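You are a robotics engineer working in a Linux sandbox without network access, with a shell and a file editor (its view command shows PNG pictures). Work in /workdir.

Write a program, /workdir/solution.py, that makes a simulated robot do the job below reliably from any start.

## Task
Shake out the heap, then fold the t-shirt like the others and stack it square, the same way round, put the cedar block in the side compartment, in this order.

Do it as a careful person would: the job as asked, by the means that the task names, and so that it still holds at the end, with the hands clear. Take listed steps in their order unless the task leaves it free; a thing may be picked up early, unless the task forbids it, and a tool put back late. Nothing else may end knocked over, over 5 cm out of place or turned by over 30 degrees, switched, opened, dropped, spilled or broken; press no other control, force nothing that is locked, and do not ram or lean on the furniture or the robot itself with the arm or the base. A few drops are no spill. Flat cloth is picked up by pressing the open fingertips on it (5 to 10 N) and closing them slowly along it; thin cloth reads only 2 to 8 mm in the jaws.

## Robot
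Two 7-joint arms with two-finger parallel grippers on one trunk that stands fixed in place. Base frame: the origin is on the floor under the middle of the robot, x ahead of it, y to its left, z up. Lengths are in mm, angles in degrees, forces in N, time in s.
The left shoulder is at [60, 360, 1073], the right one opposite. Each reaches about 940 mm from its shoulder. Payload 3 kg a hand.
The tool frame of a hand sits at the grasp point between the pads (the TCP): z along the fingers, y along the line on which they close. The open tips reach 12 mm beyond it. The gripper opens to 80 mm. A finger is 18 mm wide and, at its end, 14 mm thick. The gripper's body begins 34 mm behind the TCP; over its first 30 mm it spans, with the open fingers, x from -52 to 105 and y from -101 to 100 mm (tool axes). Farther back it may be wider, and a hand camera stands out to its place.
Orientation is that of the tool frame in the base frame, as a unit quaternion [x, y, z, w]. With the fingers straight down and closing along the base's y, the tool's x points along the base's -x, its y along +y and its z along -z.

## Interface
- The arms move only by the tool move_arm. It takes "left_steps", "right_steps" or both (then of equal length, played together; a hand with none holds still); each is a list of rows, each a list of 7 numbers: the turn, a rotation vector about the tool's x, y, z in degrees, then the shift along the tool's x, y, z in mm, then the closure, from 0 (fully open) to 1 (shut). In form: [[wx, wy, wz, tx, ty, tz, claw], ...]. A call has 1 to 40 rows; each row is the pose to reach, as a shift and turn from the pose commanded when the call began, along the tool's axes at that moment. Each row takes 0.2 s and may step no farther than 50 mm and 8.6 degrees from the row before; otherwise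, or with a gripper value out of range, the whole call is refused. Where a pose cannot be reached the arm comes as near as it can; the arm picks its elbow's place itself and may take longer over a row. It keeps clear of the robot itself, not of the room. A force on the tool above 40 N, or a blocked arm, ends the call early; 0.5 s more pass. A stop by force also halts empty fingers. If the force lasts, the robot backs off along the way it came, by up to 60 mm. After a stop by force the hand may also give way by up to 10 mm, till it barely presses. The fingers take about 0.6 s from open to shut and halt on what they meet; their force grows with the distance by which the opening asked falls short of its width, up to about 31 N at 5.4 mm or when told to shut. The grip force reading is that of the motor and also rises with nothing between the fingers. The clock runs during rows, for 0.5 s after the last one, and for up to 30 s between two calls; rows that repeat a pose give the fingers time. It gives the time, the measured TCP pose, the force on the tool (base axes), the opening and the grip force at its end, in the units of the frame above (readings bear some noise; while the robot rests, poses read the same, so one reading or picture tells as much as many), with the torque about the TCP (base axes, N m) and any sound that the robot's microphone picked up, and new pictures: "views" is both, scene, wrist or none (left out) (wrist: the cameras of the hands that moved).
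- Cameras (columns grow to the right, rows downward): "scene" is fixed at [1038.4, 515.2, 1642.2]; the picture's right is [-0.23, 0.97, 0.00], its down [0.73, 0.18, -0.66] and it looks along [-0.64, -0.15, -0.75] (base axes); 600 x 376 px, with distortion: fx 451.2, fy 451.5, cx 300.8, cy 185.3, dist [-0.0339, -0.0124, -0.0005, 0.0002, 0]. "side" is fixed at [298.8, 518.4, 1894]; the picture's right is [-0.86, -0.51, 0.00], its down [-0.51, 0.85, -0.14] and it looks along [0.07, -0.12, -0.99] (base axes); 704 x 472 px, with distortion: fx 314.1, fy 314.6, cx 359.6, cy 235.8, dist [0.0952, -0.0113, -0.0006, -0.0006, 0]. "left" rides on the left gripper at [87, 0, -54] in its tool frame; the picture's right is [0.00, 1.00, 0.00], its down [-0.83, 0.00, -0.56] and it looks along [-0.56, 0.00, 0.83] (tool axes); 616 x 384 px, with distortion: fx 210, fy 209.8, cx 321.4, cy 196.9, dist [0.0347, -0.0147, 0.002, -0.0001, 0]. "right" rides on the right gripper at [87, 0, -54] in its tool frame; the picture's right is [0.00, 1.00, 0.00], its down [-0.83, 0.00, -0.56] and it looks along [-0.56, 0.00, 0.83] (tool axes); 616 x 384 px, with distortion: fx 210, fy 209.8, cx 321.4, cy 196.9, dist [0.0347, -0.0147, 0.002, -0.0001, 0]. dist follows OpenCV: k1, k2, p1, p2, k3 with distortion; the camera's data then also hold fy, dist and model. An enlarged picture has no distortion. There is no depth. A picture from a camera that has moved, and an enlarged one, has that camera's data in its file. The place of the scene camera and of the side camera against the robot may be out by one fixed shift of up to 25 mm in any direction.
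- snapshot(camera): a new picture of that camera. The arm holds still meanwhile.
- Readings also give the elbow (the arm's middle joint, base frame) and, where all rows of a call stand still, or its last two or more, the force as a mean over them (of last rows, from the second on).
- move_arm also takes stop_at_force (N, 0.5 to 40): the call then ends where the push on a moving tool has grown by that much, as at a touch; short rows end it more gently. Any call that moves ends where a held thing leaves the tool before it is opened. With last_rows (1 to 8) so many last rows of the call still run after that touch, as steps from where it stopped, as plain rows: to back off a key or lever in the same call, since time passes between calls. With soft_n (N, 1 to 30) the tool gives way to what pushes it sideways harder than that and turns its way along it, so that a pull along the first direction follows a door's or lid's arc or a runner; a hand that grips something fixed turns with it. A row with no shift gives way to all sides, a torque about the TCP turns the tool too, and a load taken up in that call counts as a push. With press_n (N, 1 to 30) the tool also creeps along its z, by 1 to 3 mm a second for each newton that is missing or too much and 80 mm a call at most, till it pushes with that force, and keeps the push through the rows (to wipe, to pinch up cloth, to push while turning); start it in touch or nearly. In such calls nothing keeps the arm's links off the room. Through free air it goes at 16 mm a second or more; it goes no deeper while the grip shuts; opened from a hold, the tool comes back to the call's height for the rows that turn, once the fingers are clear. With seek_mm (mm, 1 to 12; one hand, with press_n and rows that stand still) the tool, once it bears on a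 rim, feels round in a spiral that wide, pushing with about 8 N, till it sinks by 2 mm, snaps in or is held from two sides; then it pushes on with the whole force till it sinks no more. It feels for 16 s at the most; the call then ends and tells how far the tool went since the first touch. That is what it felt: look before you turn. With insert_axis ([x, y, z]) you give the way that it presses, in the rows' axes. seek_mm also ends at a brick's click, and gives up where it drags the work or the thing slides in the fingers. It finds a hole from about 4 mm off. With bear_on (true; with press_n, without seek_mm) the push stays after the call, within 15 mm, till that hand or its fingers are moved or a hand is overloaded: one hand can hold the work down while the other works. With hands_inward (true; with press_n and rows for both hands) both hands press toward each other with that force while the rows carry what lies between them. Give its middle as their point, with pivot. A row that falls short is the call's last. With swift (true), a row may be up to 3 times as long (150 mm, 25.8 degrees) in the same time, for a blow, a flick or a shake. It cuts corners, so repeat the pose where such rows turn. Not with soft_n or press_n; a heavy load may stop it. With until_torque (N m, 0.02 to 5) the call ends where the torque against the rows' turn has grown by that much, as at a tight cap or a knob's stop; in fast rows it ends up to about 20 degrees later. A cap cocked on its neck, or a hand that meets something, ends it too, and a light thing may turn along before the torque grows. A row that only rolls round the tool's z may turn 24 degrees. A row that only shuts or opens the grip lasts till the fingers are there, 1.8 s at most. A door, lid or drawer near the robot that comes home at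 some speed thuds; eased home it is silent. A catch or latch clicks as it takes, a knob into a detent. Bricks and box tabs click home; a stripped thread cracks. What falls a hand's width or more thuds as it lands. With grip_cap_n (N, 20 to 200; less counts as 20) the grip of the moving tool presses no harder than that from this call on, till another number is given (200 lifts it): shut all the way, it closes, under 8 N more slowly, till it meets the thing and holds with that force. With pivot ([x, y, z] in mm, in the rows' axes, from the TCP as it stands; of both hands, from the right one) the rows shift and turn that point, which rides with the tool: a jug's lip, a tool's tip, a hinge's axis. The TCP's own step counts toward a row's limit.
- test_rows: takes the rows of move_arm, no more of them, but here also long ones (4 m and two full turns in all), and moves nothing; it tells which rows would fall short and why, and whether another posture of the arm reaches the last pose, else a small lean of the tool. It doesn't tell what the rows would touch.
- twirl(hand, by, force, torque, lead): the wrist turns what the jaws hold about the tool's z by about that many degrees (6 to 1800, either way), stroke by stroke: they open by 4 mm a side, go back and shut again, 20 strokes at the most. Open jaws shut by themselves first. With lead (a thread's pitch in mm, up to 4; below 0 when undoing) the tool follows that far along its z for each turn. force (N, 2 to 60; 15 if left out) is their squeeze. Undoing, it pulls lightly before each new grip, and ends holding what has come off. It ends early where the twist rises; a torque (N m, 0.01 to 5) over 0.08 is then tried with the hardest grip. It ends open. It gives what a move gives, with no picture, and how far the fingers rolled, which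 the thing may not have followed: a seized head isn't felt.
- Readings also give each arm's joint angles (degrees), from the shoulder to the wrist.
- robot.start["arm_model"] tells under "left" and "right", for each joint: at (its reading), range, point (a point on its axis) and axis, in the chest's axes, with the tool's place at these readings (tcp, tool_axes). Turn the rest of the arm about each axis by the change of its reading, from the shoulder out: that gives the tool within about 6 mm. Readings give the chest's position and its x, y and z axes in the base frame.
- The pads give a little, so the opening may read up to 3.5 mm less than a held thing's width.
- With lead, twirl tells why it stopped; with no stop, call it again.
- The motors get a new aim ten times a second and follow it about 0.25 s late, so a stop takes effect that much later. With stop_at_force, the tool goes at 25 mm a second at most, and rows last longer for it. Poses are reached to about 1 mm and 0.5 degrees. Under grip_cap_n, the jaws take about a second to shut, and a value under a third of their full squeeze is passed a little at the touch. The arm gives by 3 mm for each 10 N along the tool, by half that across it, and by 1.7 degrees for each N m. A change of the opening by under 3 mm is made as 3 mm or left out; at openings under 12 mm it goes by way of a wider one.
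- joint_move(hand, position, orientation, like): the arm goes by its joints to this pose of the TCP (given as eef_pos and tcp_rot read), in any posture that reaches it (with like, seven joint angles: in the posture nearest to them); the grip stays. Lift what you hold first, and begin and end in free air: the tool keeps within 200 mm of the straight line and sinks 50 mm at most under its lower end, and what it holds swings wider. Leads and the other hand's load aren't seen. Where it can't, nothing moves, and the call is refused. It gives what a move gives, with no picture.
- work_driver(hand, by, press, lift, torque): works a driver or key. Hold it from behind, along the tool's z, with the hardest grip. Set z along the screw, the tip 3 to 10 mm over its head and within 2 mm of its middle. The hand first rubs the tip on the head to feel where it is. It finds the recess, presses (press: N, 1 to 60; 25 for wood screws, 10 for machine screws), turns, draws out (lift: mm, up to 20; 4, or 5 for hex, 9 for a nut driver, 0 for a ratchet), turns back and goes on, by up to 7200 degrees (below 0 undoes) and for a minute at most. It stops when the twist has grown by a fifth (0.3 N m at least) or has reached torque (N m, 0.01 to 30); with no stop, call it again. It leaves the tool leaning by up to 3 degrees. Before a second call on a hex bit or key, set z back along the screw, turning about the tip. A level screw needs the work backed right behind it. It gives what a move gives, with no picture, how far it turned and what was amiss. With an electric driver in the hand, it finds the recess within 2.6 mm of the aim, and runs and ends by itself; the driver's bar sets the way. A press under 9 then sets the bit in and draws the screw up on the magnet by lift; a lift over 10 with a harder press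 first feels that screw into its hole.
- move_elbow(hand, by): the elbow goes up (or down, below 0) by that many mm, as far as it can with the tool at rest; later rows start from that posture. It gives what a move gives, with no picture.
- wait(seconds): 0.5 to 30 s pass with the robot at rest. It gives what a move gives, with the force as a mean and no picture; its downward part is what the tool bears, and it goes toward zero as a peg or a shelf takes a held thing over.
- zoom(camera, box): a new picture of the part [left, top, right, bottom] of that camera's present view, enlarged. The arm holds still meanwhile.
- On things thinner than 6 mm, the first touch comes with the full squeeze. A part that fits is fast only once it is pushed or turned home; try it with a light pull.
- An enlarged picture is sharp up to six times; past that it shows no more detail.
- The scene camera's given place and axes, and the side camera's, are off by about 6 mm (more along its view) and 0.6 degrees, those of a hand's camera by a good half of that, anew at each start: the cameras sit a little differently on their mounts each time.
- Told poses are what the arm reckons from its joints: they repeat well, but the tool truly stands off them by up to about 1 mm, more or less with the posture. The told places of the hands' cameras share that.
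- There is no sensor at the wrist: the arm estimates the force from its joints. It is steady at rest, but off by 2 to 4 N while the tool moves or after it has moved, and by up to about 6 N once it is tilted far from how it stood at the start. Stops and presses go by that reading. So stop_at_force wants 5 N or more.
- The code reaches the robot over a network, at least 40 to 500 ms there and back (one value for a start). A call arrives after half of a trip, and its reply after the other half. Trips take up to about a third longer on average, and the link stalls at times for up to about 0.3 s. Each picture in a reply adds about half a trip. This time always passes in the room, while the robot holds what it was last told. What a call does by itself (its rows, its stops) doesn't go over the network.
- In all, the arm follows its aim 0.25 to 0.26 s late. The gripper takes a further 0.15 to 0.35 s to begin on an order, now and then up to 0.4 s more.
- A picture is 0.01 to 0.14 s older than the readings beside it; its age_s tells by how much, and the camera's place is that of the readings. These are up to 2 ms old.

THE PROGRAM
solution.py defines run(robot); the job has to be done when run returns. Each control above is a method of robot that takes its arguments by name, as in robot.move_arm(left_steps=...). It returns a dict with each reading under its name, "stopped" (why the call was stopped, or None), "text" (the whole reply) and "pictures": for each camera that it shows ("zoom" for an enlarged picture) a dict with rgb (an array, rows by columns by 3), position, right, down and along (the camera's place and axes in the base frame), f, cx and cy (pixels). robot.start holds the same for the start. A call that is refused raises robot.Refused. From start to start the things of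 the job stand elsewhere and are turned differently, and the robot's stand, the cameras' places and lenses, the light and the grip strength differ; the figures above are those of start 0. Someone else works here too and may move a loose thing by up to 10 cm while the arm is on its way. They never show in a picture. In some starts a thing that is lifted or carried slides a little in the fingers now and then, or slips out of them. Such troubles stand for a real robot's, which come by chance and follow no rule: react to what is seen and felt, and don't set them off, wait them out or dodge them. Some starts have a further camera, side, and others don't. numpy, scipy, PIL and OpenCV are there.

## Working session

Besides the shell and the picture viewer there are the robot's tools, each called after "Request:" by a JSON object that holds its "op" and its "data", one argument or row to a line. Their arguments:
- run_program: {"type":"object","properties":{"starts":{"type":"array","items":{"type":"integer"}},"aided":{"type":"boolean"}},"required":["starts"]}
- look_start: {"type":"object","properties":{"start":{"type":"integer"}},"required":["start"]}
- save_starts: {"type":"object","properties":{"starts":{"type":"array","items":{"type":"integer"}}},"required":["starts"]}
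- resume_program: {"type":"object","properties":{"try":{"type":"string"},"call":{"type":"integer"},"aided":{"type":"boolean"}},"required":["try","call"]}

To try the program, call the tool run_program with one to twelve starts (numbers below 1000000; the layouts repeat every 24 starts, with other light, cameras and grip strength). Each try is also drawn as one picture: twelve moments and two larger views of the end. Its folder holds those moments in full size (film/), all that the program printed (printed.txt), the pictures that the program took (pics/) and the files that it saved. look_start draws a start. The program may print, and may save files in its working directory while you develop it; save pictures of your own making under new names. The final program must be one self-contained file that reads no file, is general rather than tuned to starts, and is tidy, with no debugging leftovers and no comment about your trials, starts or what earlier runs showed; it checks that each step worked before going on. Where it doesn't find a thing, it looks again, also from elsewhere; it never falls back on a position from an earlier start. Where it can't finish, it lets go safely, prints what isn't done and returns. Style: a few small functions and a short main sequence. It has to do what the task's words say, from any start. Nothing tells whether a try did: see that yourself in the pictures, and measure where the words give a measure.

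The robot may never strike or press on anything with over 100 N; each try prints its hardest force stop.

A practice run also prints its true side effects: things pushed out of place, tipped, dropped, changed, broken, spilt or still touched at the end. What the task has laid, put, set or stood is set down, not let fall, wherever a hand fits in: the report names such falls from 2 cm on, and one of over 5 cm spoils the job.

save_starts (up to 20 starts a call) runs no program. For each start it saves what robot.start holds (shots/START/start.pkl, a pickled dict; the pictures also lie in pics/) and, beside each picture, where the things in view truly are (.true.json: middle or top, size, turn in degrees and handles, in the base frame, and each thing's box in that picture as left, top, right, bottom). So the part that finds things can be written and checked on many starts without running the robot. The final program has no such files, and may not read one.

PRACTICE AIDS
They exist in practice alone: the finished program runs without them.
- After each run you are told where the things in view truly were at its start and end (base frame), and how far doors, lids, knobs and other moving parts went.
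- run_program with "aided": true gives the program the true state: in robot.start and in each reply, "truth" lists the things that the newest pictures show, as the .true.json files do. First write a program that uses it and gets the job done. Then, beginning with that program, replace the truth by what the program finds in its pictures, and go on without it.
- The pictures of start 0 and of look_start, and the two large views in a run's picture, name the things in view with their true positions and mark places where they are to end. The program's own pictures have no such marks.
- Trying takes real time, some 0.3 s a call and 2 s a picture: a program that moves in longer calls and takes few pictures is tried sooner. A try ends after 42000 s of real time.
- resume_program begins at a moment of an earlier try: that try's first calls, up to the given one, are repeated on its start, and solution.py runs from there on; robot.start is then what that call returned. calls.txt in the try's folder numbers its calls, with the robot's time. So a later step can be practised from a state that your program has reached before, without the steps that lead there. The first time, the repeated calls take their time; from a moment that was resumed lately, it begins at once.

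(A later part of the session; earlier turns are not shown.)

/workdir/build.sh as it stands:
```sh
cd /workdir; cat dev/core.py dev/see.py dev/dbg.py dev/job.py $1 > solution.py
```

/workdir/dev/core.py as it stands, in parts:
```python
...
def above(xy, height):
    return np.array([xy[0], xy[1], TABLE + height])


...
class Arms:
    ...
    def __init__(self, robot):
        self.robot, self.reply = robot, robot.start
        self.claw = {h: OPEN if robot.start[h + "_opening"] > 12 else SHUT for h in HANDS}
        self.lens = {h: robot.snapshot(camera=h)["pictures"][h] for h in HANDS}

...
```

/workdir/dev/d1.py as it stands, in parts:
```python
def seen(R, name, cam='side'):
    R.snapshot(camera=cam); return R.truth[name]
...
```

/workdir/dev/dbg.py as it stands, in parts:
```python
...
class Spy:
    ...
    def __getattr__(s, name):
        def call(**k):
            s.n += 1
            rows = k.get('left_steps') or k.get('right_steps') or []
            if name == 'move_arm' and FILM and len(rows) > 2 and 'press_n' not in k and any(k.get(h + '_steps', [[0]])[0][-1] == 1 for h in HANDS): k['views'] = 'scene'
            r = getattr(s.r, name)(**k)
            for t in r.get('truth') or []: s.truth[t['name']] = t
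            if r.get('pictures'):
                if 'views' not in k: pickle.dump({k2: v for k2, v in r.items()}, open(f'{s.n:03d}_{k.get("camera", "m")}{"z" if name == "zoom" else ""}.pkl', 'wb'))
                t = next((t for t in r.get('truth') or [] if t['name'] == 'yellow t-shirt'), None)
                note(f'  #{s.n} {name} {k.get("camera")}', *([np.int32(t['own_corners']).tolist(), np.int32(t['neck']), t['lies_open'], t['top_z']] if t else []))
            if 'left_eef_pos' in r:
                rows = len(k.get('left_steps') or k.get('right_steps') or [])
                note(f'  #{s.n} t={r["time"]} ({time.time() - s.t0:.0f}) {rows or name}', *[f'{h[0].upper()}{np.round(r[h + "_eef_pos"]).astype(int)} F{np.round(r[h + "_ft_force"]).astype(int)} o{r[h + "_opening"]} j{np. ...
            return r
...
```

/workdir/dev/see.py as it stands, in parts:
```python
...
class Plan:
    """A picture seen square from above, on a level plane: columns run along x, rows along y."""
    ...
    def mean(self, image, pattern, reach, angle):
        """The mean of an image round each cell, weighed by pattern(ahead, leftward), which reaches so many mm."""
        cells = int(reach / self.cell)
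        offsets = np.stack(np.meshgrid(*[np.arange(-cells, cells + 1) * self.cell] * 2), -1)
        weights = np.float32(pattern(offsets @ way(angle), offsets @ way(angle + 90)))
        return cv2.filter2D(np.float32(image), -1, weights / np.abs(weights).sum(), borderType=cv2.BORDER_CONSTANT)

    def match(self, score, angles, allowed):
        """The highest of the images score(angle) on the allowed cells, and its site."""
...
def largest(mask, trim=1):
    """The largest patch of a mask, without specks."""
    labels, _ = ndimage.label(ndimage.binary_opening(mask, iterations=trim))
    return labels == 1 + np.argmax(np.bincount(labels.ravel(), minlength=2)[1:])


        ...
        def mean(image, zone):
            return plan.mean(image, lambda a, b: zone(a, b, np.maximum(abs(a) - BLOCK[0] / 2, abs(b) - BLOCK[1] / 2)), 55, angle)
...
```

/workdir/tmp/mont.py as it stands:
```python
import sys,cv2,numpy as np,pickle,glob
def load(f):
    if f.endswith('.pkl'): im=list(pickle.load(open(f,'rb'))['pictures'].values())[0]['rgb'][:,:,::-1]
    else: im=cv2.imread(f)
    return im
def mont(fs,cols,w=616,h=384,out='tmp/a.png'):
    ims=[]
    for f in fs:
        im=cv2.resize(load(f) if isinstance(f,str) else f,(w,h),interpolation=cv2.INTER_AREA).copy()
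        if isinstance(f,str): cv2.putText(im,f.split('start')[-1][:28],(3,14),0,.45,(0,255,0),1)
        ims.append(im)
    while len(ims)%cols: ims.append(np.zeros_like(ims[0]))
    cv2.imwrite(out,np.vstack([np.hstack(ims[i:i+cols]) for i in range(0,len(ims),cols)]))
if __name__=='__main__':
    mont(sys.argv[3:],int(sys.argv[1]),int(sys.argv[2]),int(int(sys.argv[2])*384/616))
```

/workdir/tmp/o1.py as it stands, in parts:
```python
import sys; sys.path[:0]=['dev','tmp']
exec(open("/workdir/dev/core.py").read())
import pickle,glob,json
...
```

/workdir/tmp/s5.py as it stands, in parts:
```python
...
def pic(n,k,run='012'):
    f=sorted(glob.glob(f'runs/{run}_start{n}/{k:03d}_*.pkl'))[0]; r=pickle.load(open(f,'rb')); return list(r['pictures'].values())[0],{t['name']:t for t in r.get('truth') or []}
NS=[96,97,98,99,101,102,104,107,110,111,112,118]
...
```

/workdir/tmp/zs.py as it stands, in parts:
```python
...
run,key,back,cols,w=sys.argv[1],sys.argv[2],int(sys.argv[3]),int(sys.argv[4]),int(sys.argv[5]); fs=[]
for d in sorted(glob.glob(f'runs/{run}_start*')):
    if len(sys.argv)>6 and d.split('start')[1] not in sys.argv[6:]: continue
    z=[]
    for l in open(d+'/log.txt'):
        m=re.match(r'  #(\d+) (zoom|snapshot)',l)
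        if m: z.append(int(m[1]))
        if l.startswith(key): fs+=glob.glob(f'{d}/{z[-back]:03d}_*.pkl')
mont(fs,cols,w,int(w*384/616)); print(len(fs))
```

View /workdir/tmp/a.png

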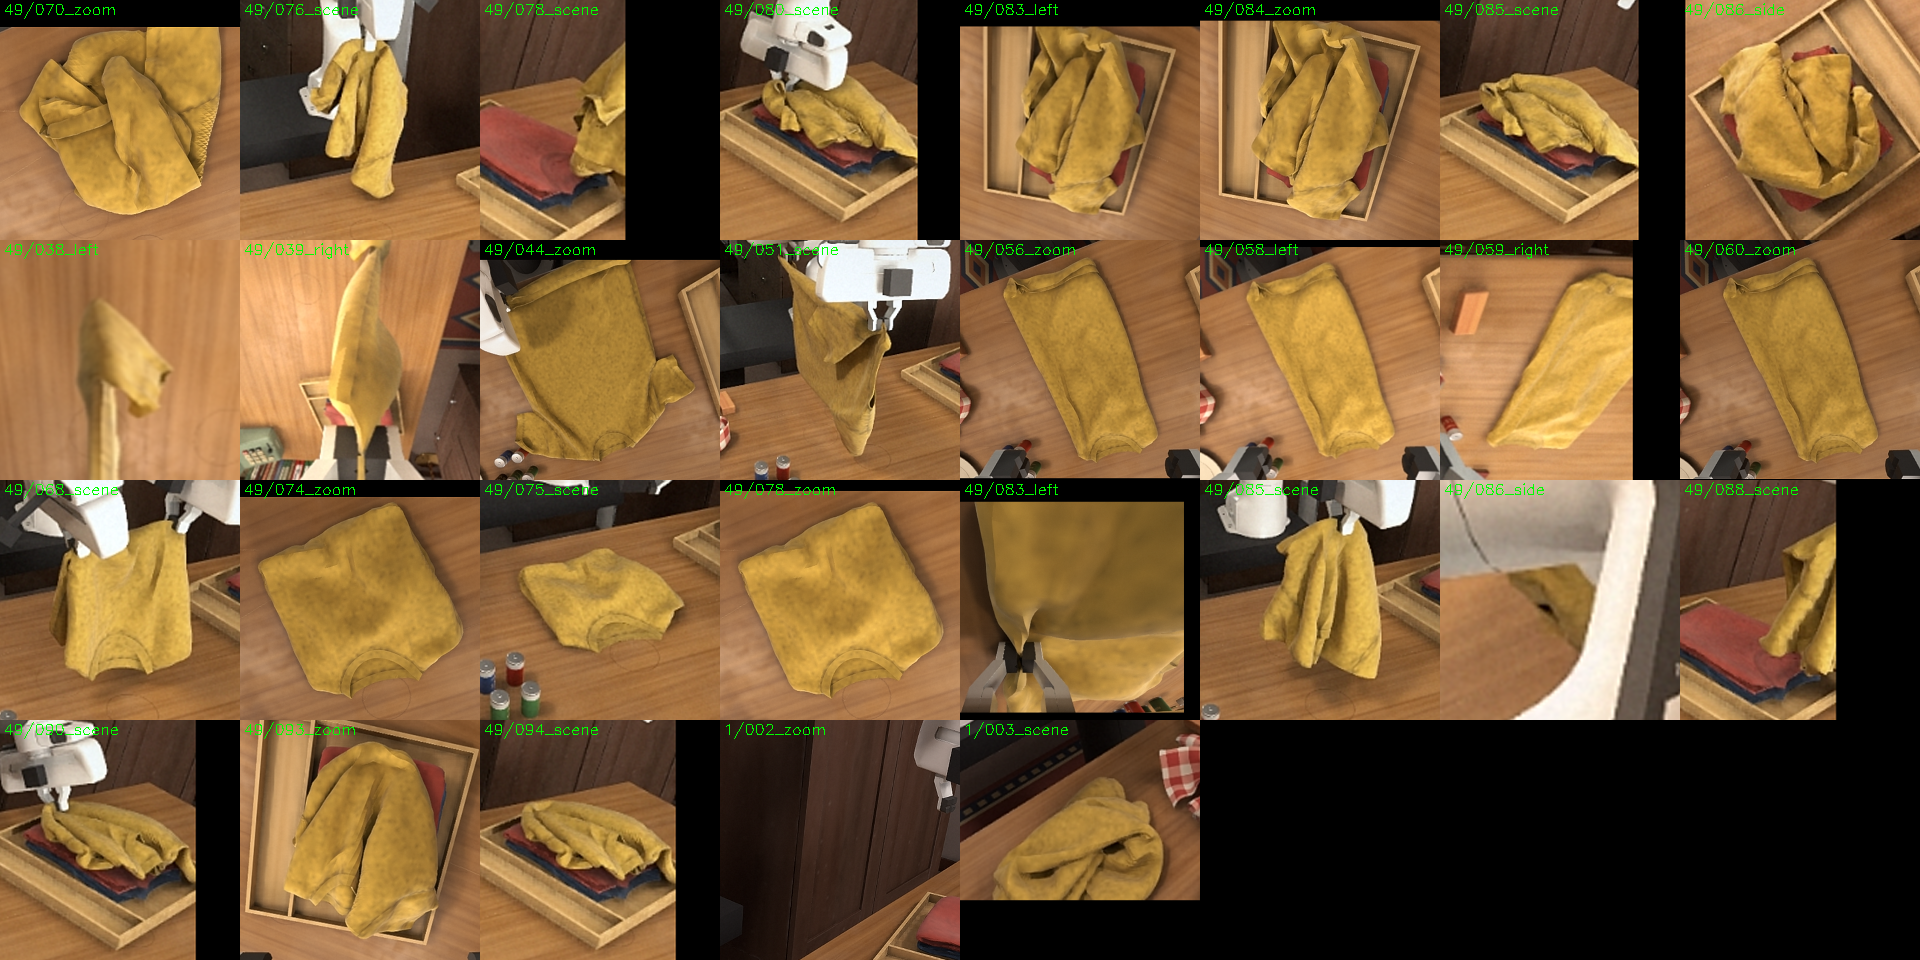

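```bash
cd /workdir && cat > tmp/tips.py <<'E'
import sys,re,glob,pickle; sys.path[:0]=['.','tmp']
exec(open('dev/core.py').read()); exec(open('dev/see.py').read())
from mont import mont
run,idx=sys.argv[1],[int(x) for x in sys.argv[2].split(',')]; cols,w=int(sys.argv[3]),int(sys.argv[4]); ims=[]
for n in sys.argv[5:]:
    d=f'runs/{run}_start{n}'; z=0; T=[]
    for l in open(d+'/log.txt'):
        m=re.match(r'  #(\d+) (zoom|snapshot)',l)
        if m: z=int(m[1])
        if l.startswith('tip'): T.append((z,[float(x) for x in re.findall(r'-?\d+\.?\d*',l)]))
    for i in idx:
        if i>=len(T): ims.append(np.zeros((w,w,3),np.uint8)); continue
        z,p=T[i]; r=pickle.load(open(glob.glob(f'{d}/{z:03d}_*.pkl')[0],'rb')); pic=list(r['pictures'].values())[0]
        pl=Plan(pic,above(p[2:4],8),300,2.); c=pl.xy[largest(pl.yellow)].mean(0); pl=Plan(pic,above(c,8),280,560/w); im=np.uint8(pl.rgb[...,::-1]*pl.seen[...,None]).copy()
        px=lambda q:np.int32((np.array(q[:2])-pl.xy[0,0])/pl.cell)
        cv2.circle(im,px(p[2:4]),6,(255,0,0),2); im=np.ascontiguousarray(im[::-1,::-1].swapaxes(0,1))
        for t in r.get('truth') or []:
            if t['name']=='yellow t-shirt':
                for k,q in zip(('H0','H1','S2','S3','N'),t['own_corners']+[t['neck']]): a=px(q); cv2.putText(im,k,(w-a[1]-8,w-a[0]+4),0,.45,(255,255,255),1)
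        cv2.putText(im,f'{n} {z}',(3,14),0,.5,(0,255,0),1); ims.append(im)
mont(ims,cols,w,w)
E
python tmp/tips.py 014 0,1,2 6 320 96 99 111 97 101 102 104 110 112 118
```

```text
(no output)
```

View /workdir/tmp/a.png

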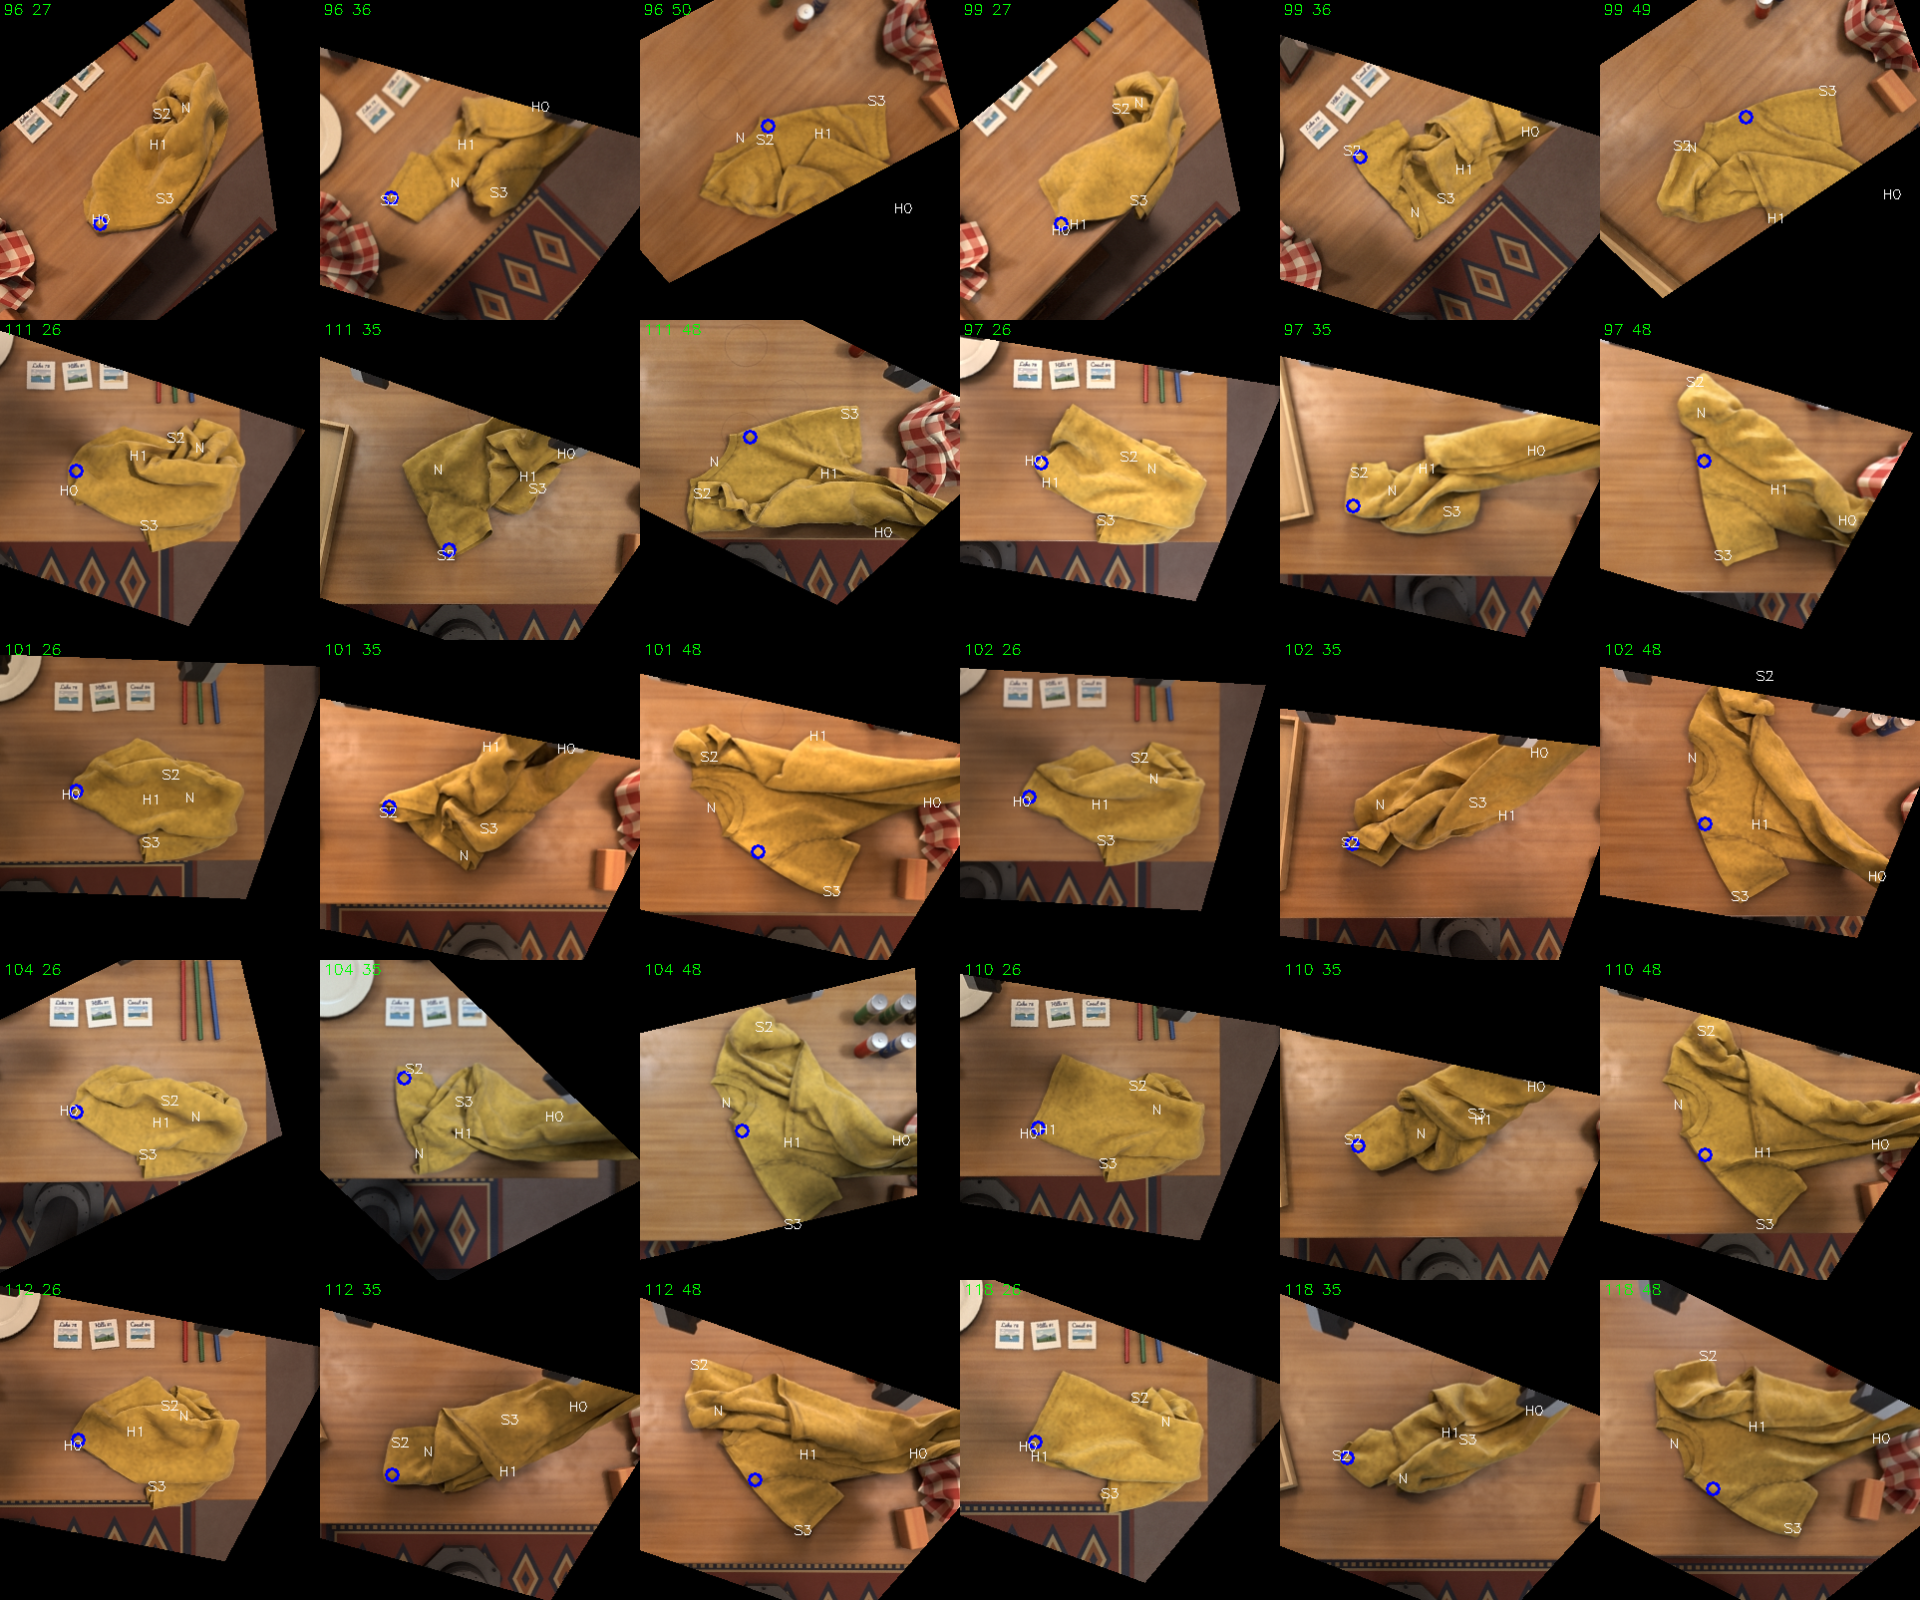

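```bash
cd /workdir && cat runs/010_start49/log.txt runs/010_start49/printed.txt 2>/dev/null | sed -e 's/j\[[^]]*\]//g' -e 's/  */ /g' | cut -c1-200; echo; grep -h ' t=' runs/011_start49/log.txt runs/011_start49/printed.txt 2>/dev/null| sed -e 's/j\[[^]]*\]//g' -e 's/  */ /g' | cut -c1-120 | head -8; for n in 110 118 102 112 97; do echo == $n; awk '/^strip/{f=1} /^tray/&&f{c++} c>=2' runs/014_start$n/log.txt | grep ' t=' | head -7 | sed -e 's/  */ /g' | cut -c1-220; done
python - <<'E'
import sys; sys.path.insert(0,'tmp')
from mont import mont
mont(['runs/010_start49/pics/060_zoom.png','runs/010_start49/pics/074_zoom.png','runs/010_start49/pics/068_scene.png','runs/011_start49/pics/083_left.png'],2,900,561)
E
```

```text
 #1 snapshot left [[463.0, 199.0, 781.0], [432.0, 83.0, 799.0], [699.0, 190.0, 790.0], [750.0, 152.0, 781.0]] [826.0, 160.0, 782.0] 0.52 810.0
 #2 snapshot right [[463.0, 199.0, 781.0], [432.0, 83.0, 799.0], [699.0, 190.0, 790.0], [750.0, 152.0, 781.0]] [826.0, 160.0, 782.0] 0.52 810.0
 #3 zoom left [[463.0, 199.0, 781.0], [432.0, 83.0, 799.0], [699.0, 190.0, 790.0], [750.0, 152.0, 781.0]] [826.0, 160.0, 782.0] 0.52 810.0
strip [617.6 158.9] 200.41796875 435.9905700683594 4.422911167144775
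width 194.0
[601. 243.8 799. -85.6 1.2 -15. 0.5] [ 6.7 28.2 0. 128. 0. 26.6 -73.5]
 #4 t=98.2 (13) joint_move L[601 244 909] F[-1 0 2] o80.1 
[614.1 74.3 799. 94.4 -1.2 15. 0.5] [ 34.3 45.7 0. 95.6 0. 46.2 -56.3]
 #5 t=101.5 (20) joint_move R[615 75 909] F[ 0 -2 -1] o79.5 
 #6 t=103.2 (30) 4 L[602 244 799] F[-1 4 2] o40.0 R[614 74 800] F[0 0 1] o39.5 
 #7 t=107.7 (107) 9 L[602 242 797] F[0 3 9] o3.4 R[614 76 798] F[2 0 6] o3.4 
gap 169.99999999999997
 #8 t=110.6 (159) 10 L[ 662 247 1045] F[ 0 4 -1] o3.4 R[ 675 82 1043] F[ 0 -1 0] o3.4 
 #9 snapshot scene [[673.0, 252.0, 854.0], [617.0, 93.0, 837.0], [650.0, 129.0, 903.0], [665.0, 189.0, 845.0]] [695.0, 158.0, 824.0] 0.15 1049.0
 #10 t=114.8 (227) 15 L[513 236 805] F[2 2 3] o3.4 R[525 69 806] F[ 0 -1 1] o3.4 
 #11 t=116.9 (266) 4 L[502 234 895] F[ 0 2 -1] o24.4 R[515 66 895] F[ 1 -2 0] o24.4 
 #12 t=119.2 (273) 7 R[ 560 -330 1050] F[ 0 1 -1] o80.1 
 #13 t=121.2 (278) 6 L[ 671 146 1044] F[-2 3 -1] o79.5 
 #14 zoom left [[663.0, 254.0, 792.0], [649.0, 84.0, 781.0], [630.0, 126.0, 786.0], [676.0, 194.0, 781.0]] [720.0, 161.0, 782.0] 0.33 828.0
 #15 snapshot scene [[663.0, 254.0, 792.0], [649.0, 84.0, 781.0], [630.0, 126.0, 786.0], [676.0, 194.0, 781.0]] [720.0, 161.0, 782.0] 0.33 828.0
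packet [610.6 170.1] 235.0064239501953 237.8029327392578 2.862405300140381
 #16 t=125.0 (289) joint_move L[501 162 907] F[-1 1 -2] o79.5 
 #17 t=126.8 (303) 4 L[500 161 798] F[0 2 1] o47.6 stopped in row 4 (left hand): the force on the tool passed its limit at 65 N (the readings are from after the stop); the commanded pose is now the me
Traceback (most recent call last):
 File "solution.py", line 364, in run
 try: main(arms, R)
 ~~~~^^^^^^^^^
 File "solution.py", line 405, in main
 transfer(arms, R, *make_packet(arms, R))
 ~~~~~~~~^^^^^^^^^^^^^^^^^^^^^^^^^^^^^^^^
 File "solution.py", line 394, in transfer
 pinch(arms, {'left': q}, 8)
 ~~~~~^^^^^^^^^^^^^^^^^^^^^^
 File "solution.py", line 346, in pinch
 arms.move({h: [shifted(q, (0, 0, 80)), shifted(q)] for h, q in spots.items()}, step=(100, 30))
 ~~~~~~~~~^^^^^^^^^^^^^^^^^^^^^^^^^^^^^^^^^^^^^^^^^^^^^^^^^^^^^^^^^^^^^^^^^^^^^^^^^^^^^^^^^^^^^
 File "solution.py", line 214, in move
 raise Failure(f"a move fell short ({stopped or 'out of reach'})")
<run_path>.Failure: a move fell short (stopped in row 4 (left hand): the force on the tool passed its limit at 65 N (the readings are from after the stop); the commanded pose is now the measured one)


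 #4 t=125.2 (11) joint_move L[504 152 919] F[-2 2 -1] o79.5 
 #5 t=126.9 (19) 4 L[503 152 808] F[0 1 1] o55.7 
 #6 t=130.2 (67) 9 L[506 152 795] F[-1 5 13] o3.9 
 #8 t=133.5 (116) 11 L[ 694 168 1074] F[ 0 2 -2] o3.9 
 #11 t=138.0 (174) 16 L[ 725 623 1080] F[-1 2 0] o3.9 
 #13 t=142.0 (235) 14 L[514 574 853] F[-1 1 -1] o3.6 
 #15 t=145.0 (265) 4 L[499 572 941] F[1 4 0] o23.8 
 #16 t=149.2 (272) 9 L[ 656 615 1088] F[0 2 0] o79.8 
== 110
 #104 t=241.6 (5279) joint_move L[640 101 915] F[ 0 -1 1] o80.0 j[ 24 25 1 108 0 47 -47] 
 #105 t=243.1 (5285) 1 L[640 101 915] F[-1 -1 1] o40.0 j[ 23 25 1 108 0 47 -47] 
 #107 t=248.6 (5305) 8 R[674 -2 913] F[ 1 -1 2] o39.9 j[-17 72 78 82 -70 81 -48] 
 #108 t=251.0 (5362) 4 L[640 101 805] F[ 0 -2 2] o40.0 j[ 23 37 1 108 -1 36 -47] R[673 0 805] F[ 2 -2 1] o39.9 j[-15 79 70 81 -75 72 -47] 
 #109 t=259.3 (5707) 8 L[640 100 799] F[ 0 -2 7] o8.1 j[ 23 38 1 107 -1 35 -47] R[673 1 796] F[ 0 -2 5] o2.1 j[-15 79 69 81 -75 71 -47] 
 #110 t=262.8 (5806) 11 L[ 655 105 1082] F[1 0 0] o3.2 j[ 4 16 21 97 -6 65 -45] R[ 688 5 1083] F[ 2 0 -1] o2.1 j[-13 62 84 69 -63 92 -53] 
 #111 t=268.4 (5927) 23 L[ 711 430 1074] F[ 0 -2 3] o3.2 j[ -23 18 20 96 -7 64 -116] R[ 670 335 1075] F[ 2 -2 2] o2.1 j[ 22 77 66 45 -95 24 18] 
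== 118
 #100 t=233.1 (5504) joint_move L[623 35 915] F[-2 0 2] o79.5 j[ 29 28 1 104 -1 49 -46] 
 #101 t=234.5 (5510) 1 L[623 36 915] F[-2 0 1] o39.6 j[ 29 27 1 104 -1 48 -45] 
 #103 t=239.1 (5527) 8 R[650 -71 917] F[1 1 1] o40.0 j[-22 46 59 100 -45 61 -51] 
 #104 t=241.4 (5571) 4 L[623 36 805] F[-2 -1 0] o39.6 j[ 28 39 2 104 -1 37 -45] R[650 -70 805] F[ 1 -2 0] o40.0 j[-17 56 50 98 -53 52 -48] 
 #105 t=255.0 (6025) 8 L[624 36 797] F[-1 0 6] o3.0 j[ 29 40 1 104 -2 36 -45] R[650 -70 797] F[-1 -1 7] o2.2 j[-16 56 49 98 -53 52 -48] 
 #106 t=258.0 (6097) 11 L[ 640 39 1081] F[-3 -1 0] o3.0 j[ 13 19 19 93 -6 67 -43] R[ 665 -67 1081] F[ 0 1 -1] o2.2 j[-24 37 66 89 -36 74 -59] 
 #107 t=264.1 (6209) 24 L[ 768 382 1074] F[-3 0 0] o3.0 j[ -22 30 26 81 -14 70 -110] R[ 720 284 1075] F[ 2 1 -1] o2.2 j[ 25 66 37 48 -65 14 13] 
== 102
 #98 t=223.3 (5358) joint_move L[658 209 914] F[-1 2 -2] o79.9 j[ 13 23 1 112 0 45 -50] 
 #99 t=224.8 (5363) 1 L[657 209 915] F[1 2 0] o39.8 j[ 13 22 1 112 -1 46 -50] 
 #101 t=229.1 (5379) 8 R[714 85 917] F[-1 1 0] o40.0 j[ 16 59 30 57 -18 66 -66] 
 #102 t=231.4 (5412) 4 L[657 209 806] F[-1 1 0] o39.8 j[ 13 34 2 112 -1 34 -50] R[714 87 805] F[-1 -1 -3] o40.0 j[ 18 69 27 54 -19 58 -67] 
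 #103 t=240.1 (5774) 8 L[658 208 797] F[2 1 5] o6.8 j[ 13 36 2 112 -2 32 -49] R[715 90 797] F[-2 1 7] o8.2 j[ 19 70 27 53 -19 58 -68] 
 #104 t=240.9 (5807) 11 L[658 208 798] F[ 1 -1 2] o6.6 j[ 13 36 2 112 -2 32 -49] R[715 90 797] F[-2 1 0] o7.6 j[ 19 70 27 53 -19 58 -68] stopped in row 1 (left hand): the arm was blocked (arm near the other arm); the com
== 112
 #97 t=195.7 (4636) 6 L[639 56 915] F[-3 -1 0] o39.9 j[ 13 30 16 102 -11 50 -29] 
 #99 t=200.2 (4651) 9 R[684 -30 918] F[ 8 -11 4] o39.9 j[-22 72 78 84 -70 80 -58] 
 #100 t=201.0 (4655) 4 L[639 62 909] F[-7 10 -9] o39.9 j[ 13 30 16 103 -10 49 -30] R[684 -30 910] F[ 7 -12 6] o39.9 j[-22 72 78 84 -70 80 -58] left hand out of reach, approached as far as the arm can: row 1 (row 1: the a
 #101 t=201.8 (4658) 4 L[639 62 902] F[-9 11 -6] o39.9 j[ 13 30 16 103 -11 48 -29] R[684 -30 903] F[ 6 -12 6] o39.9 j[-21 73 77 84 -70 79 -58] left hand out of reach, approached as far as the arm can: row 1 (row 1: the a
 #102 t=202.6 (4661) 4 L[638 61 890] F[-8 12 -7] o39.9 j[ 13 31 16 104 -11 47 -29] R[684 -30 892] F[ 6 -13 6] o39.9 j[-21 73 76 84 -70 78 -58] left hand out of reach, approached as far as the arm can: row 1 (row 1: the a
 #103 t=203.3 (4664) 3 L[638 62 890] F[-3 -1 -2] o39.9 j[ 13 31 16 104 -11 46 -29] R[683 -30 892] F[ 1 1 -1] o39.9 j[-21 73 76 84 -70 78 -58] stopped in row 1 (left hand): the arm was blocked (hand on the other arm); the
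== 97
 #97 t=226.4 (5371) joint_move L[659 180 915] F[0 2 0] o79.9 j[ 16 24 1 110 -1 46 -48] 
 #98 t=227.9 (5376) 1 L[659 180 915] F[0 2 0] o40.1 j[ 16 24 1 110 -1 46 -48] 
 #100 t=232.9 (5393) 9 R[712 55 922] F[ 3 0 -1] o40.1 j[ 0 73 70 57 -64 84 -59] right hand out of reach, approached as far as the arm can: row 9 (row 9: the arm would meet the other arm; short by 12.0 mm and 3.0 degrees)
 #101 t=234.6 (5400) 1 R[712 52 922] F[1 1 0] o40.1 j[ 0 73 70 58 -64 83 -59] right hand out of reach, approached as far as the arm can: row 1 (row 1: the arm would meet the other arm; short by 11.0 mm and 3.0 degrees)
 #102 t=235.8 (5404) 1 R[712 54 920] F[ 1 0 -1] o40.1 j[ 0 73 70 58 -64 83 -59] right hand out of reach, approached as far as the arm can: row 1 (row 1: the arm would meet the other arm; short by 11.0 mm and 2.0 degrees)
 #103 t=236.7 (5407) 1 R[712 54 920] F[ 1 0 -1] o40.1 j[ 0 73 70 58 -64 83 -59] right hand out of reach, approached as far as the arm can: row 1 (row 1: the arm would meet the other arm; short by 11.0 mm and 2.0 degrees)
```

View /workdir/tmp/a.png

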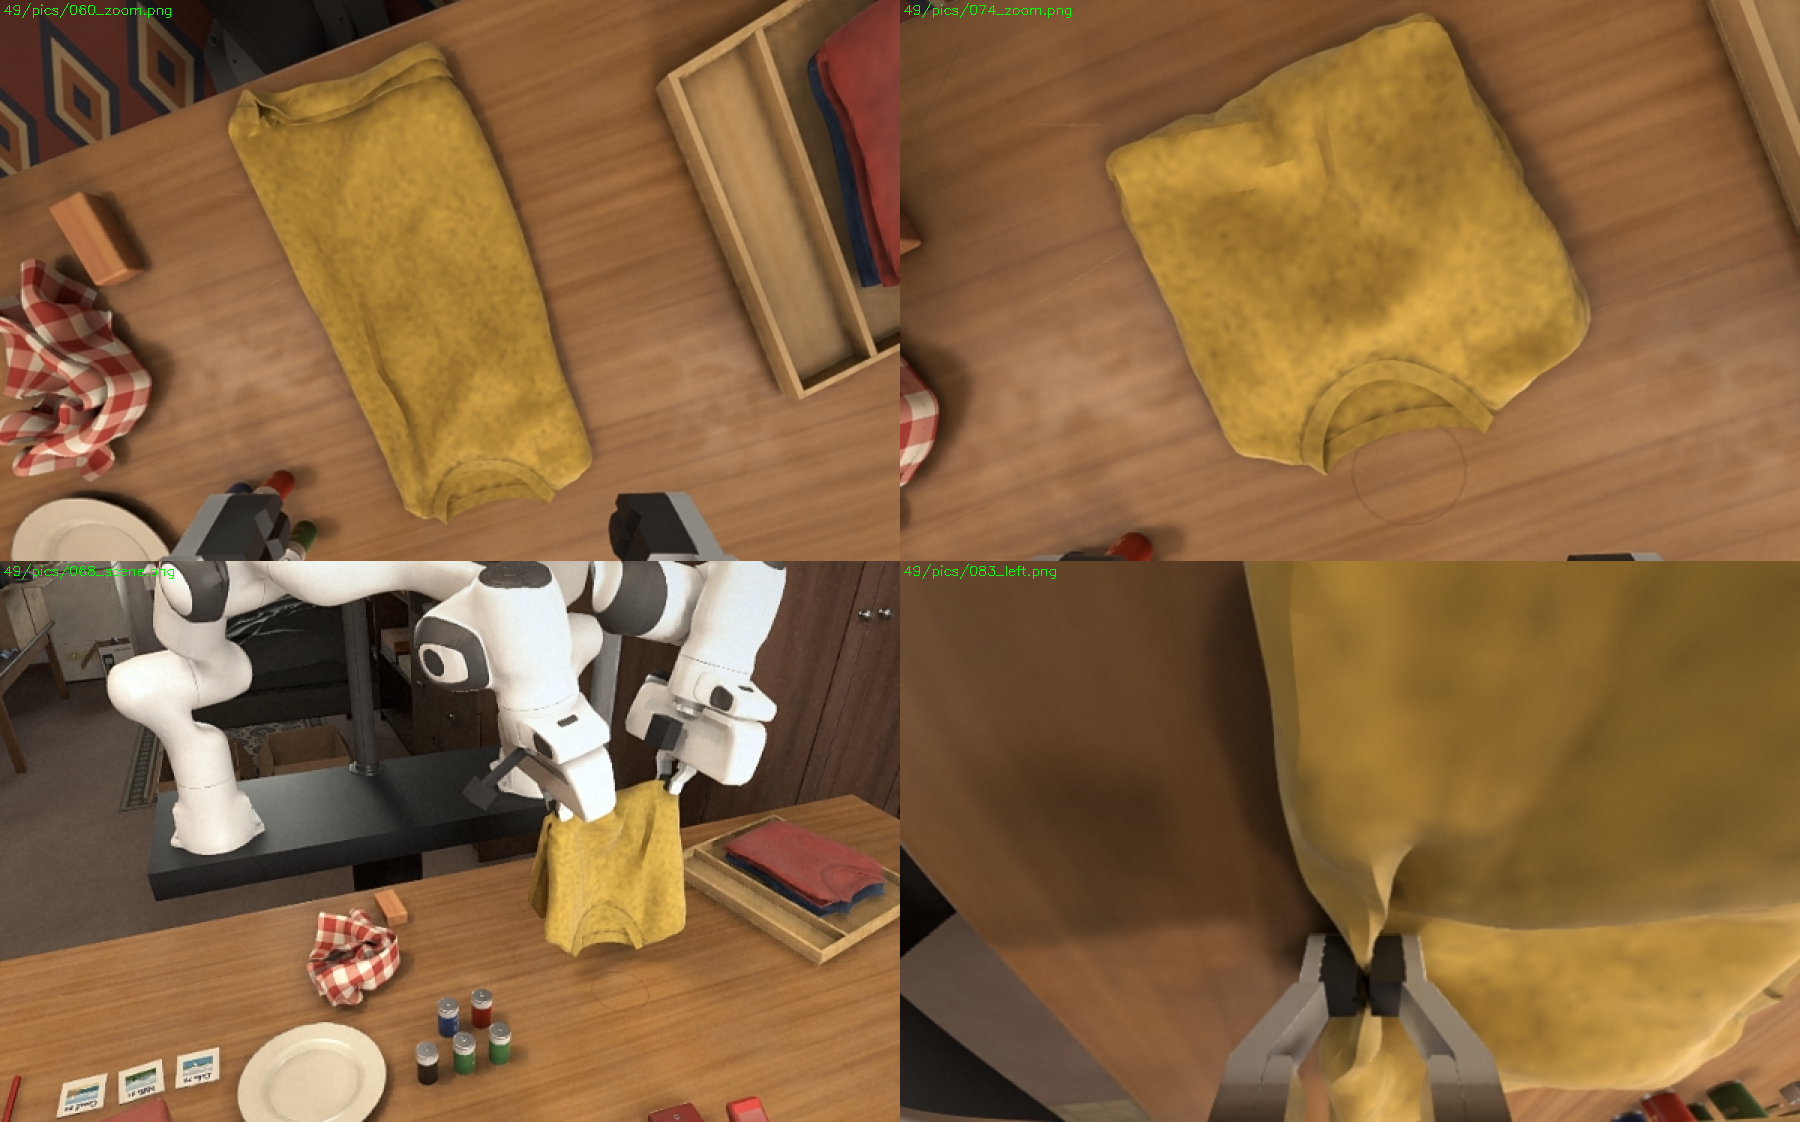

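```bash
cd /workdir; sed -n 55,82p runs/014_start102/calls.txt | cut -c1-150; sed -e 's/j\[[^]]*\]//g' -e 's/  */ /g' runs/014_start102/log.txt | awk '/#5[6-9] |#6[0-9] |#7[0-9] |^flat|^site|^bench/' | cut -c1-170; for n in 107 98; do echo == $n;  sed -e 's/j\[[^]]*\]//g' -e 's/  */ /g' runs/014_start$n/log.txt | grep -v snapshot | tail -22 | head -12| cut -c1-170; done; sed -e 's/j\[[^]]*\]//g' -e 's/  */ /g' runs/014_start104/log.txt | tail -26 | head -12| cut -c1-170
```

```text
55 134.6 s move_arm
56 137.2 s move_arm
57 142.7 s move_arm
58 144.2 s move_arm
59 146.2 s move_arm
60 148.9 s move_arm
61 149.2 s zoom
62 150.4 s zoom
63 152.0 s move_arm
64 154.1 s move_arm
65 158.0 s move_arm
66 159.7 s move_arm
67 160.0 s zoom
68 163.2 s joint_move
69 164.7 s move_arm
70 167.1 s joint_move
71 168.6 s move_arm
72 170.4 s move_arm
73 173.9 s move_arm
74 176.7 s move_arm
75 179.8 s move_arm
76 181.7 s move_arm
77 182.8 s move_arm
78 185.3 s move_arm
79 191.2 s move_arm
80 192.7 s move_arm
81 194.8 s move_arm
82 196.8 s move_arm
bench [619.5 651.6 263.5] [613.7 680.6 355.8] [ 511.8 -359.2] [477.5 -57.5 0. ]
site [ 538.2 -278. -95.9] [105 117 87 64 75 77 726]
site [511.5 340.8 -54.8] [ 66 127 78 64 67 356 119 190]
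site [532.4 308.8 -46.9] [118 188 139 111 119 149 150]
site [688.2 135. 157.9] [156 120 289 87 105 186 223]
site [806. 150.7 158. ] [ 96 164 201 35 67 178 178 193 41]
 #56 move_arm None [[561, 30, 1245], [622, 55, 966], [733, 360, 903], [646, 351, 1163]] [ 748 418 1154] 0.23 1259.0
 #56 t=137.2 (4216) 8 L[ 718 406 1258] F[-1 -3 -1] o2.2 R[ 567 26 1258] F[0 2 0] o2.2 
 #57 move_arm None [[399, 94, 788], [686, 27, 786], [866, 301, 781], [533, 382, 781]] [655 458 782] 0.88 803.0
 #57 t=142.7 (4337) 23 L[557 472 802] F[ 0 -1 0] o2.2 R[405 92 802] F[2 2 1] o2.2 
 #58 t=144.2 (4380) 1 L[558 473 801] F[ 0 1 -1] o24.2 
 #59 t=146.2 (4422) 4 L[559 473 927] F[ 2 2 -1] o80.0 
 #60 t=148.9 (4476) 5 L[ 647 220 1205] F[1 1 0] o80.0 
 #61 zoom left [[398, 94, 788], [690, 25, 784], [861, 305, 781], [527, 369, 781]] [647 449 783] 0.87 803.0
 #62 zoom left [[398, 94, 788], [690, 25, 784], [861, 305, 781], [527, 369, 781]] [647 449 783] 0.87 802.0
flat 0.88 [595.1 253.7 74. ] 0.04 [645.9 447.1 82. ] wanted 68.04191553490881
 #63 t=152.0 (4537) 1 R[404 91 801] F[-2 0 0] o24.1 
 #64 t=154.1 (4555) 4 R[404 91 926] F[ 0 -1 -1] o80.0 
site [ 675. 126.2 24.3 503.4 435. -110.4] [ 21 220 29 68 106 145 37 138 77 35 39 43 203 214 213 26 41 276 88 141 71]
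 #65 t=158.0 (4565) 7 R[ 675 -398 1184] F[-2 2 -4] o80.0 
 #66 t=159.7 (4569) 1 L[ 648 216 1203] F[ 1 0 -1] o80.0 
 #67 zoom left [[399, 95, 788], [690, 25, 784], [861, 305, 781], [527, 369, 781]] [647 449 783] 0.87 799.0
 #68 t=163.2 (4579) joint_move L[558 455 914] F[ 2 -1 0] o80.0 
 #69 t=164.7 (4582) 1 L[559 454 914] F[ 1 -1 -1] o40.0 
 #70 t=167.1 (4588) joint_move R[454 89 913] F[-3 0 -2] o80.0 
 #71 t=168.6 (4591) 1 R[454 89 914] F[-2 1 0] o40.0 
 #72 t=170.4 (4603) 4 L[558 453 803] F[-1 -1 -1] o40.0 R[454 88 804] F[-1 2 -2] o40.0 
 #73 t=173.9 (4685) 8 L[559 454 795] F[1 2 6] o3.6 R[455 89 795] F[0 0 5] o3.5 
 #74 move_arm None [[449, 81, 1156], [450, 88, 973], [578, 398, 880], [533, 409, 1078]] [ 555 473 1128] 0.15 1219.0
 #74 t=176.7 (4759) 10 L[ 560 447 1218] F[0 0 0] o3.5 R[ 457 99 1216] F[ 1 1 -1] o3.5 
 #75 move_arm None [[500, 51, 1160], [515, 45, 976], [832, 146, 890], [811, 192, 1074]] [ 873 222 1135] 0.17 1222.0
 #75 t=179.8 (4829) 11 L[ 849 204 1221] F[ 0 0 -2] o3.4 R[ 518 56 1220] F[-1 1 -1] o3.5 
 #76 t=181.7 (4871) 1 L[ 870 215 1220] F[-3 0 -4] o3.4 R[ 498 46 1220] F[ 2 1 -2] o3.5 
 #77 t=182.8 (4894) 1 L[ 867 213 1220] F[ 0 -1 -3] o3.4 R[ 502 48 1220] F[-1 0 -2] o3.5 
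 #78 move_arm None [[494, 57, 1159], [520, 43, 981], [815, 168, 894], [801, 194, 1087]] [ 880 224 1135] 0.14 1222.0
 #78 t=185.3 (4956) 8 L[ 866 213 1221] F[ 0 1 -2] o3.4 R[ 501 47 1221] F[ 1 -1 -1] o3.5 
 #79 move_arm None [[477, 86, 782], [510, 50, 782], [763, 257, 781], [819, 157, 791]] [872 230 790] 0.46 812.0
 #79 t=191.2 (5128) 24 L[829 292 799] F[ 0 -1 2] o3.4 R[465 128 800] F[-1 0 0] o3.5 
== 107
 #3 t=2.9 (18) 6 L[ 677 397 1183] F[ 0 1 -1] o80.0 R[ 675 -399 1182] F[2 0 0] o80.0 
 #6 t=6.0 (35) 6 L[ 678 399 1181] F[2 0 2] o80.0 R[ 654 -52 1195] F[ 0 1 -1] o80.0 
 #9 t=9.1 (55) 6 L[ 706 370 1146] F[1 0 0] o80.0 R[ 678 -396 1182] F[ 1 -2 -2] o80.0 
 #12 zoom left [[620, -716, 781], [647, -777, 781], [664, -816, 785], [581, -644, 781]] [ 623 -839 781] 0.24 853.0
tray 0.148 [685.9 328.1 276.5]
Traceback (most recent call last):
 File "solution.py", line 1013, in run
 bench = Bench(Arms(robot))
 File "solution.py", line 495, in __init__
 self.shirt = self.patch("yellow")
 ~~~~~~~~~~^^^^^^^^^^
 File "solution.py", line 522, in patch
== 98
 #44 move_arm None [[615, -89, 889], [738, 123, 787], [643, 429, 874], [715, 75, 781]] [662 294 782] 0.31 910.0
 #44 t=102.2 (3505) 15 L[621 422 905] F[ 0 -5 -1] o2.9 R[622 -88 906] F[1 5 0] o3.8 
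 #45 t=103.9 (3573) 1 L[621 423 905] F[-2 2 0] o23.8 
 #46 t=105.8 (3630) 4 L[ 620 423 1030] F[-1 -1 -2] o80.0 
 #47 t=107.4 (3666) 3 L[ 745 191 1061] F[1 0 0] o80.0 
 #48 zoom left [[615, -91, 888], [552, -14, 621], [585, -66, 401], [549, 1, 616]] [638 -99 489] 0.1 907.0
Traceback (most recent call last):
 File "solution.py", line 1014, in run
 strip, tray = fold_sides(bench, *shake_out(bench))
 ~~~~~~~~~^^^^^^^
 File "solution.py", line 822, in shake_out
 fit, shirt, plain, collar = spread(bench)
Traceback (most recent call last):
 File "solution.py", line 1014, in run
```

```bash
cd /workdir && cat > tmp/lib.py <<'E'
import sys,re,glob,pickle,os; sys.path[:0]=['/workdir','/workdir/tmp']; os.chdir('/workdir')
exec(open('dev/core.py').read()); exec(open('dev/see.py').read())
np.set_printoptions(precision=1, suppress=True, linewidth=200)
def note(*a): pass
from mont import mont
def shots(run,key,back,starts=None):
    for d in sorted(glob.glob(f'runs/{run}_start*')):
        n=int(d.split('start')[1])
        if starts and n not in starts: continue
        z=[]
        for l in open(d+'/log.txt'):
            m=re.match(r'  #(\d+) (zoom|snapshot)',l)
            if m: z.append(int(m[1]))
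            if l.startswith(key):
                r=pickle.load(open(glob.glob(f'{d}/{z[-back]:03d}_*.pkl')[0],'rb'))
                t=next((t for t in r.get('truth') or [] if t['name']=='yellow t-shirt'),None)
                yield f'{n}/{z[-back]}',list(r['pictures'].values())[0],t,l
class View:
    def __init__(s,pic,c,half,w,name=''):
        s.p=Plan(pic,c,half,2*half/w); s.im=np.ascontiguousarray(np.uint8(s.p.rgb[...,::-1]*s.p.seen[...,None])[::-1,::-1].swapaxes(0,1)[...].swapaxes(0,1).swapaxes(0,1)); s.w=s.im.shape[0]
        cv2.putText(s.im,name,(3,14),0,.5,(0,255,0),1)
    def px(s,q): a=(np.array(q)[...,:2]-s.p.xy[0,0])/s.p.cell; return np.int32(np.round(s.w-1-a[...,::-1]))
    def dot(s,q,col=(255,0,0),r=4): cv2.circle(s.im,s.px(q),r,col,1)
    def line(s,q,col=(255,0,0),closed=False): cv2.polylines(s.im,[s.px(q)],closed,col,1)
    def text(s,t,y=30): cv2.putText(s.im,t,(3,y),0,.45,(255,255,255),1)
    def truth(s,t):
        for q in t['own_corners']+[t['neck']]: s.dot(q,(255,255,255),3)
E
cat > tmp/v1.py <<'E'
from lib import *
ims=[]
for name,pic,t,l in shots('014','flat',2,[97,101,102,104,110,112,118]):
    c=np.mean(t['own_corners'],0); v=View(pic,above(c,4),300,600,name); v.truth(t)
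    for k in range(-300,301,100): v.line([c[:2]+[k,-300],c[:2]+[k,300]],(90,90,90)); v.line([c[:2]+[-300,k],c[:2]+[300,k]],(90,90,90))
    ims.append(v.im)
mont(ims[:6],3,600,600)
E
python tmp/v1.py
```

```text
(no output)
```

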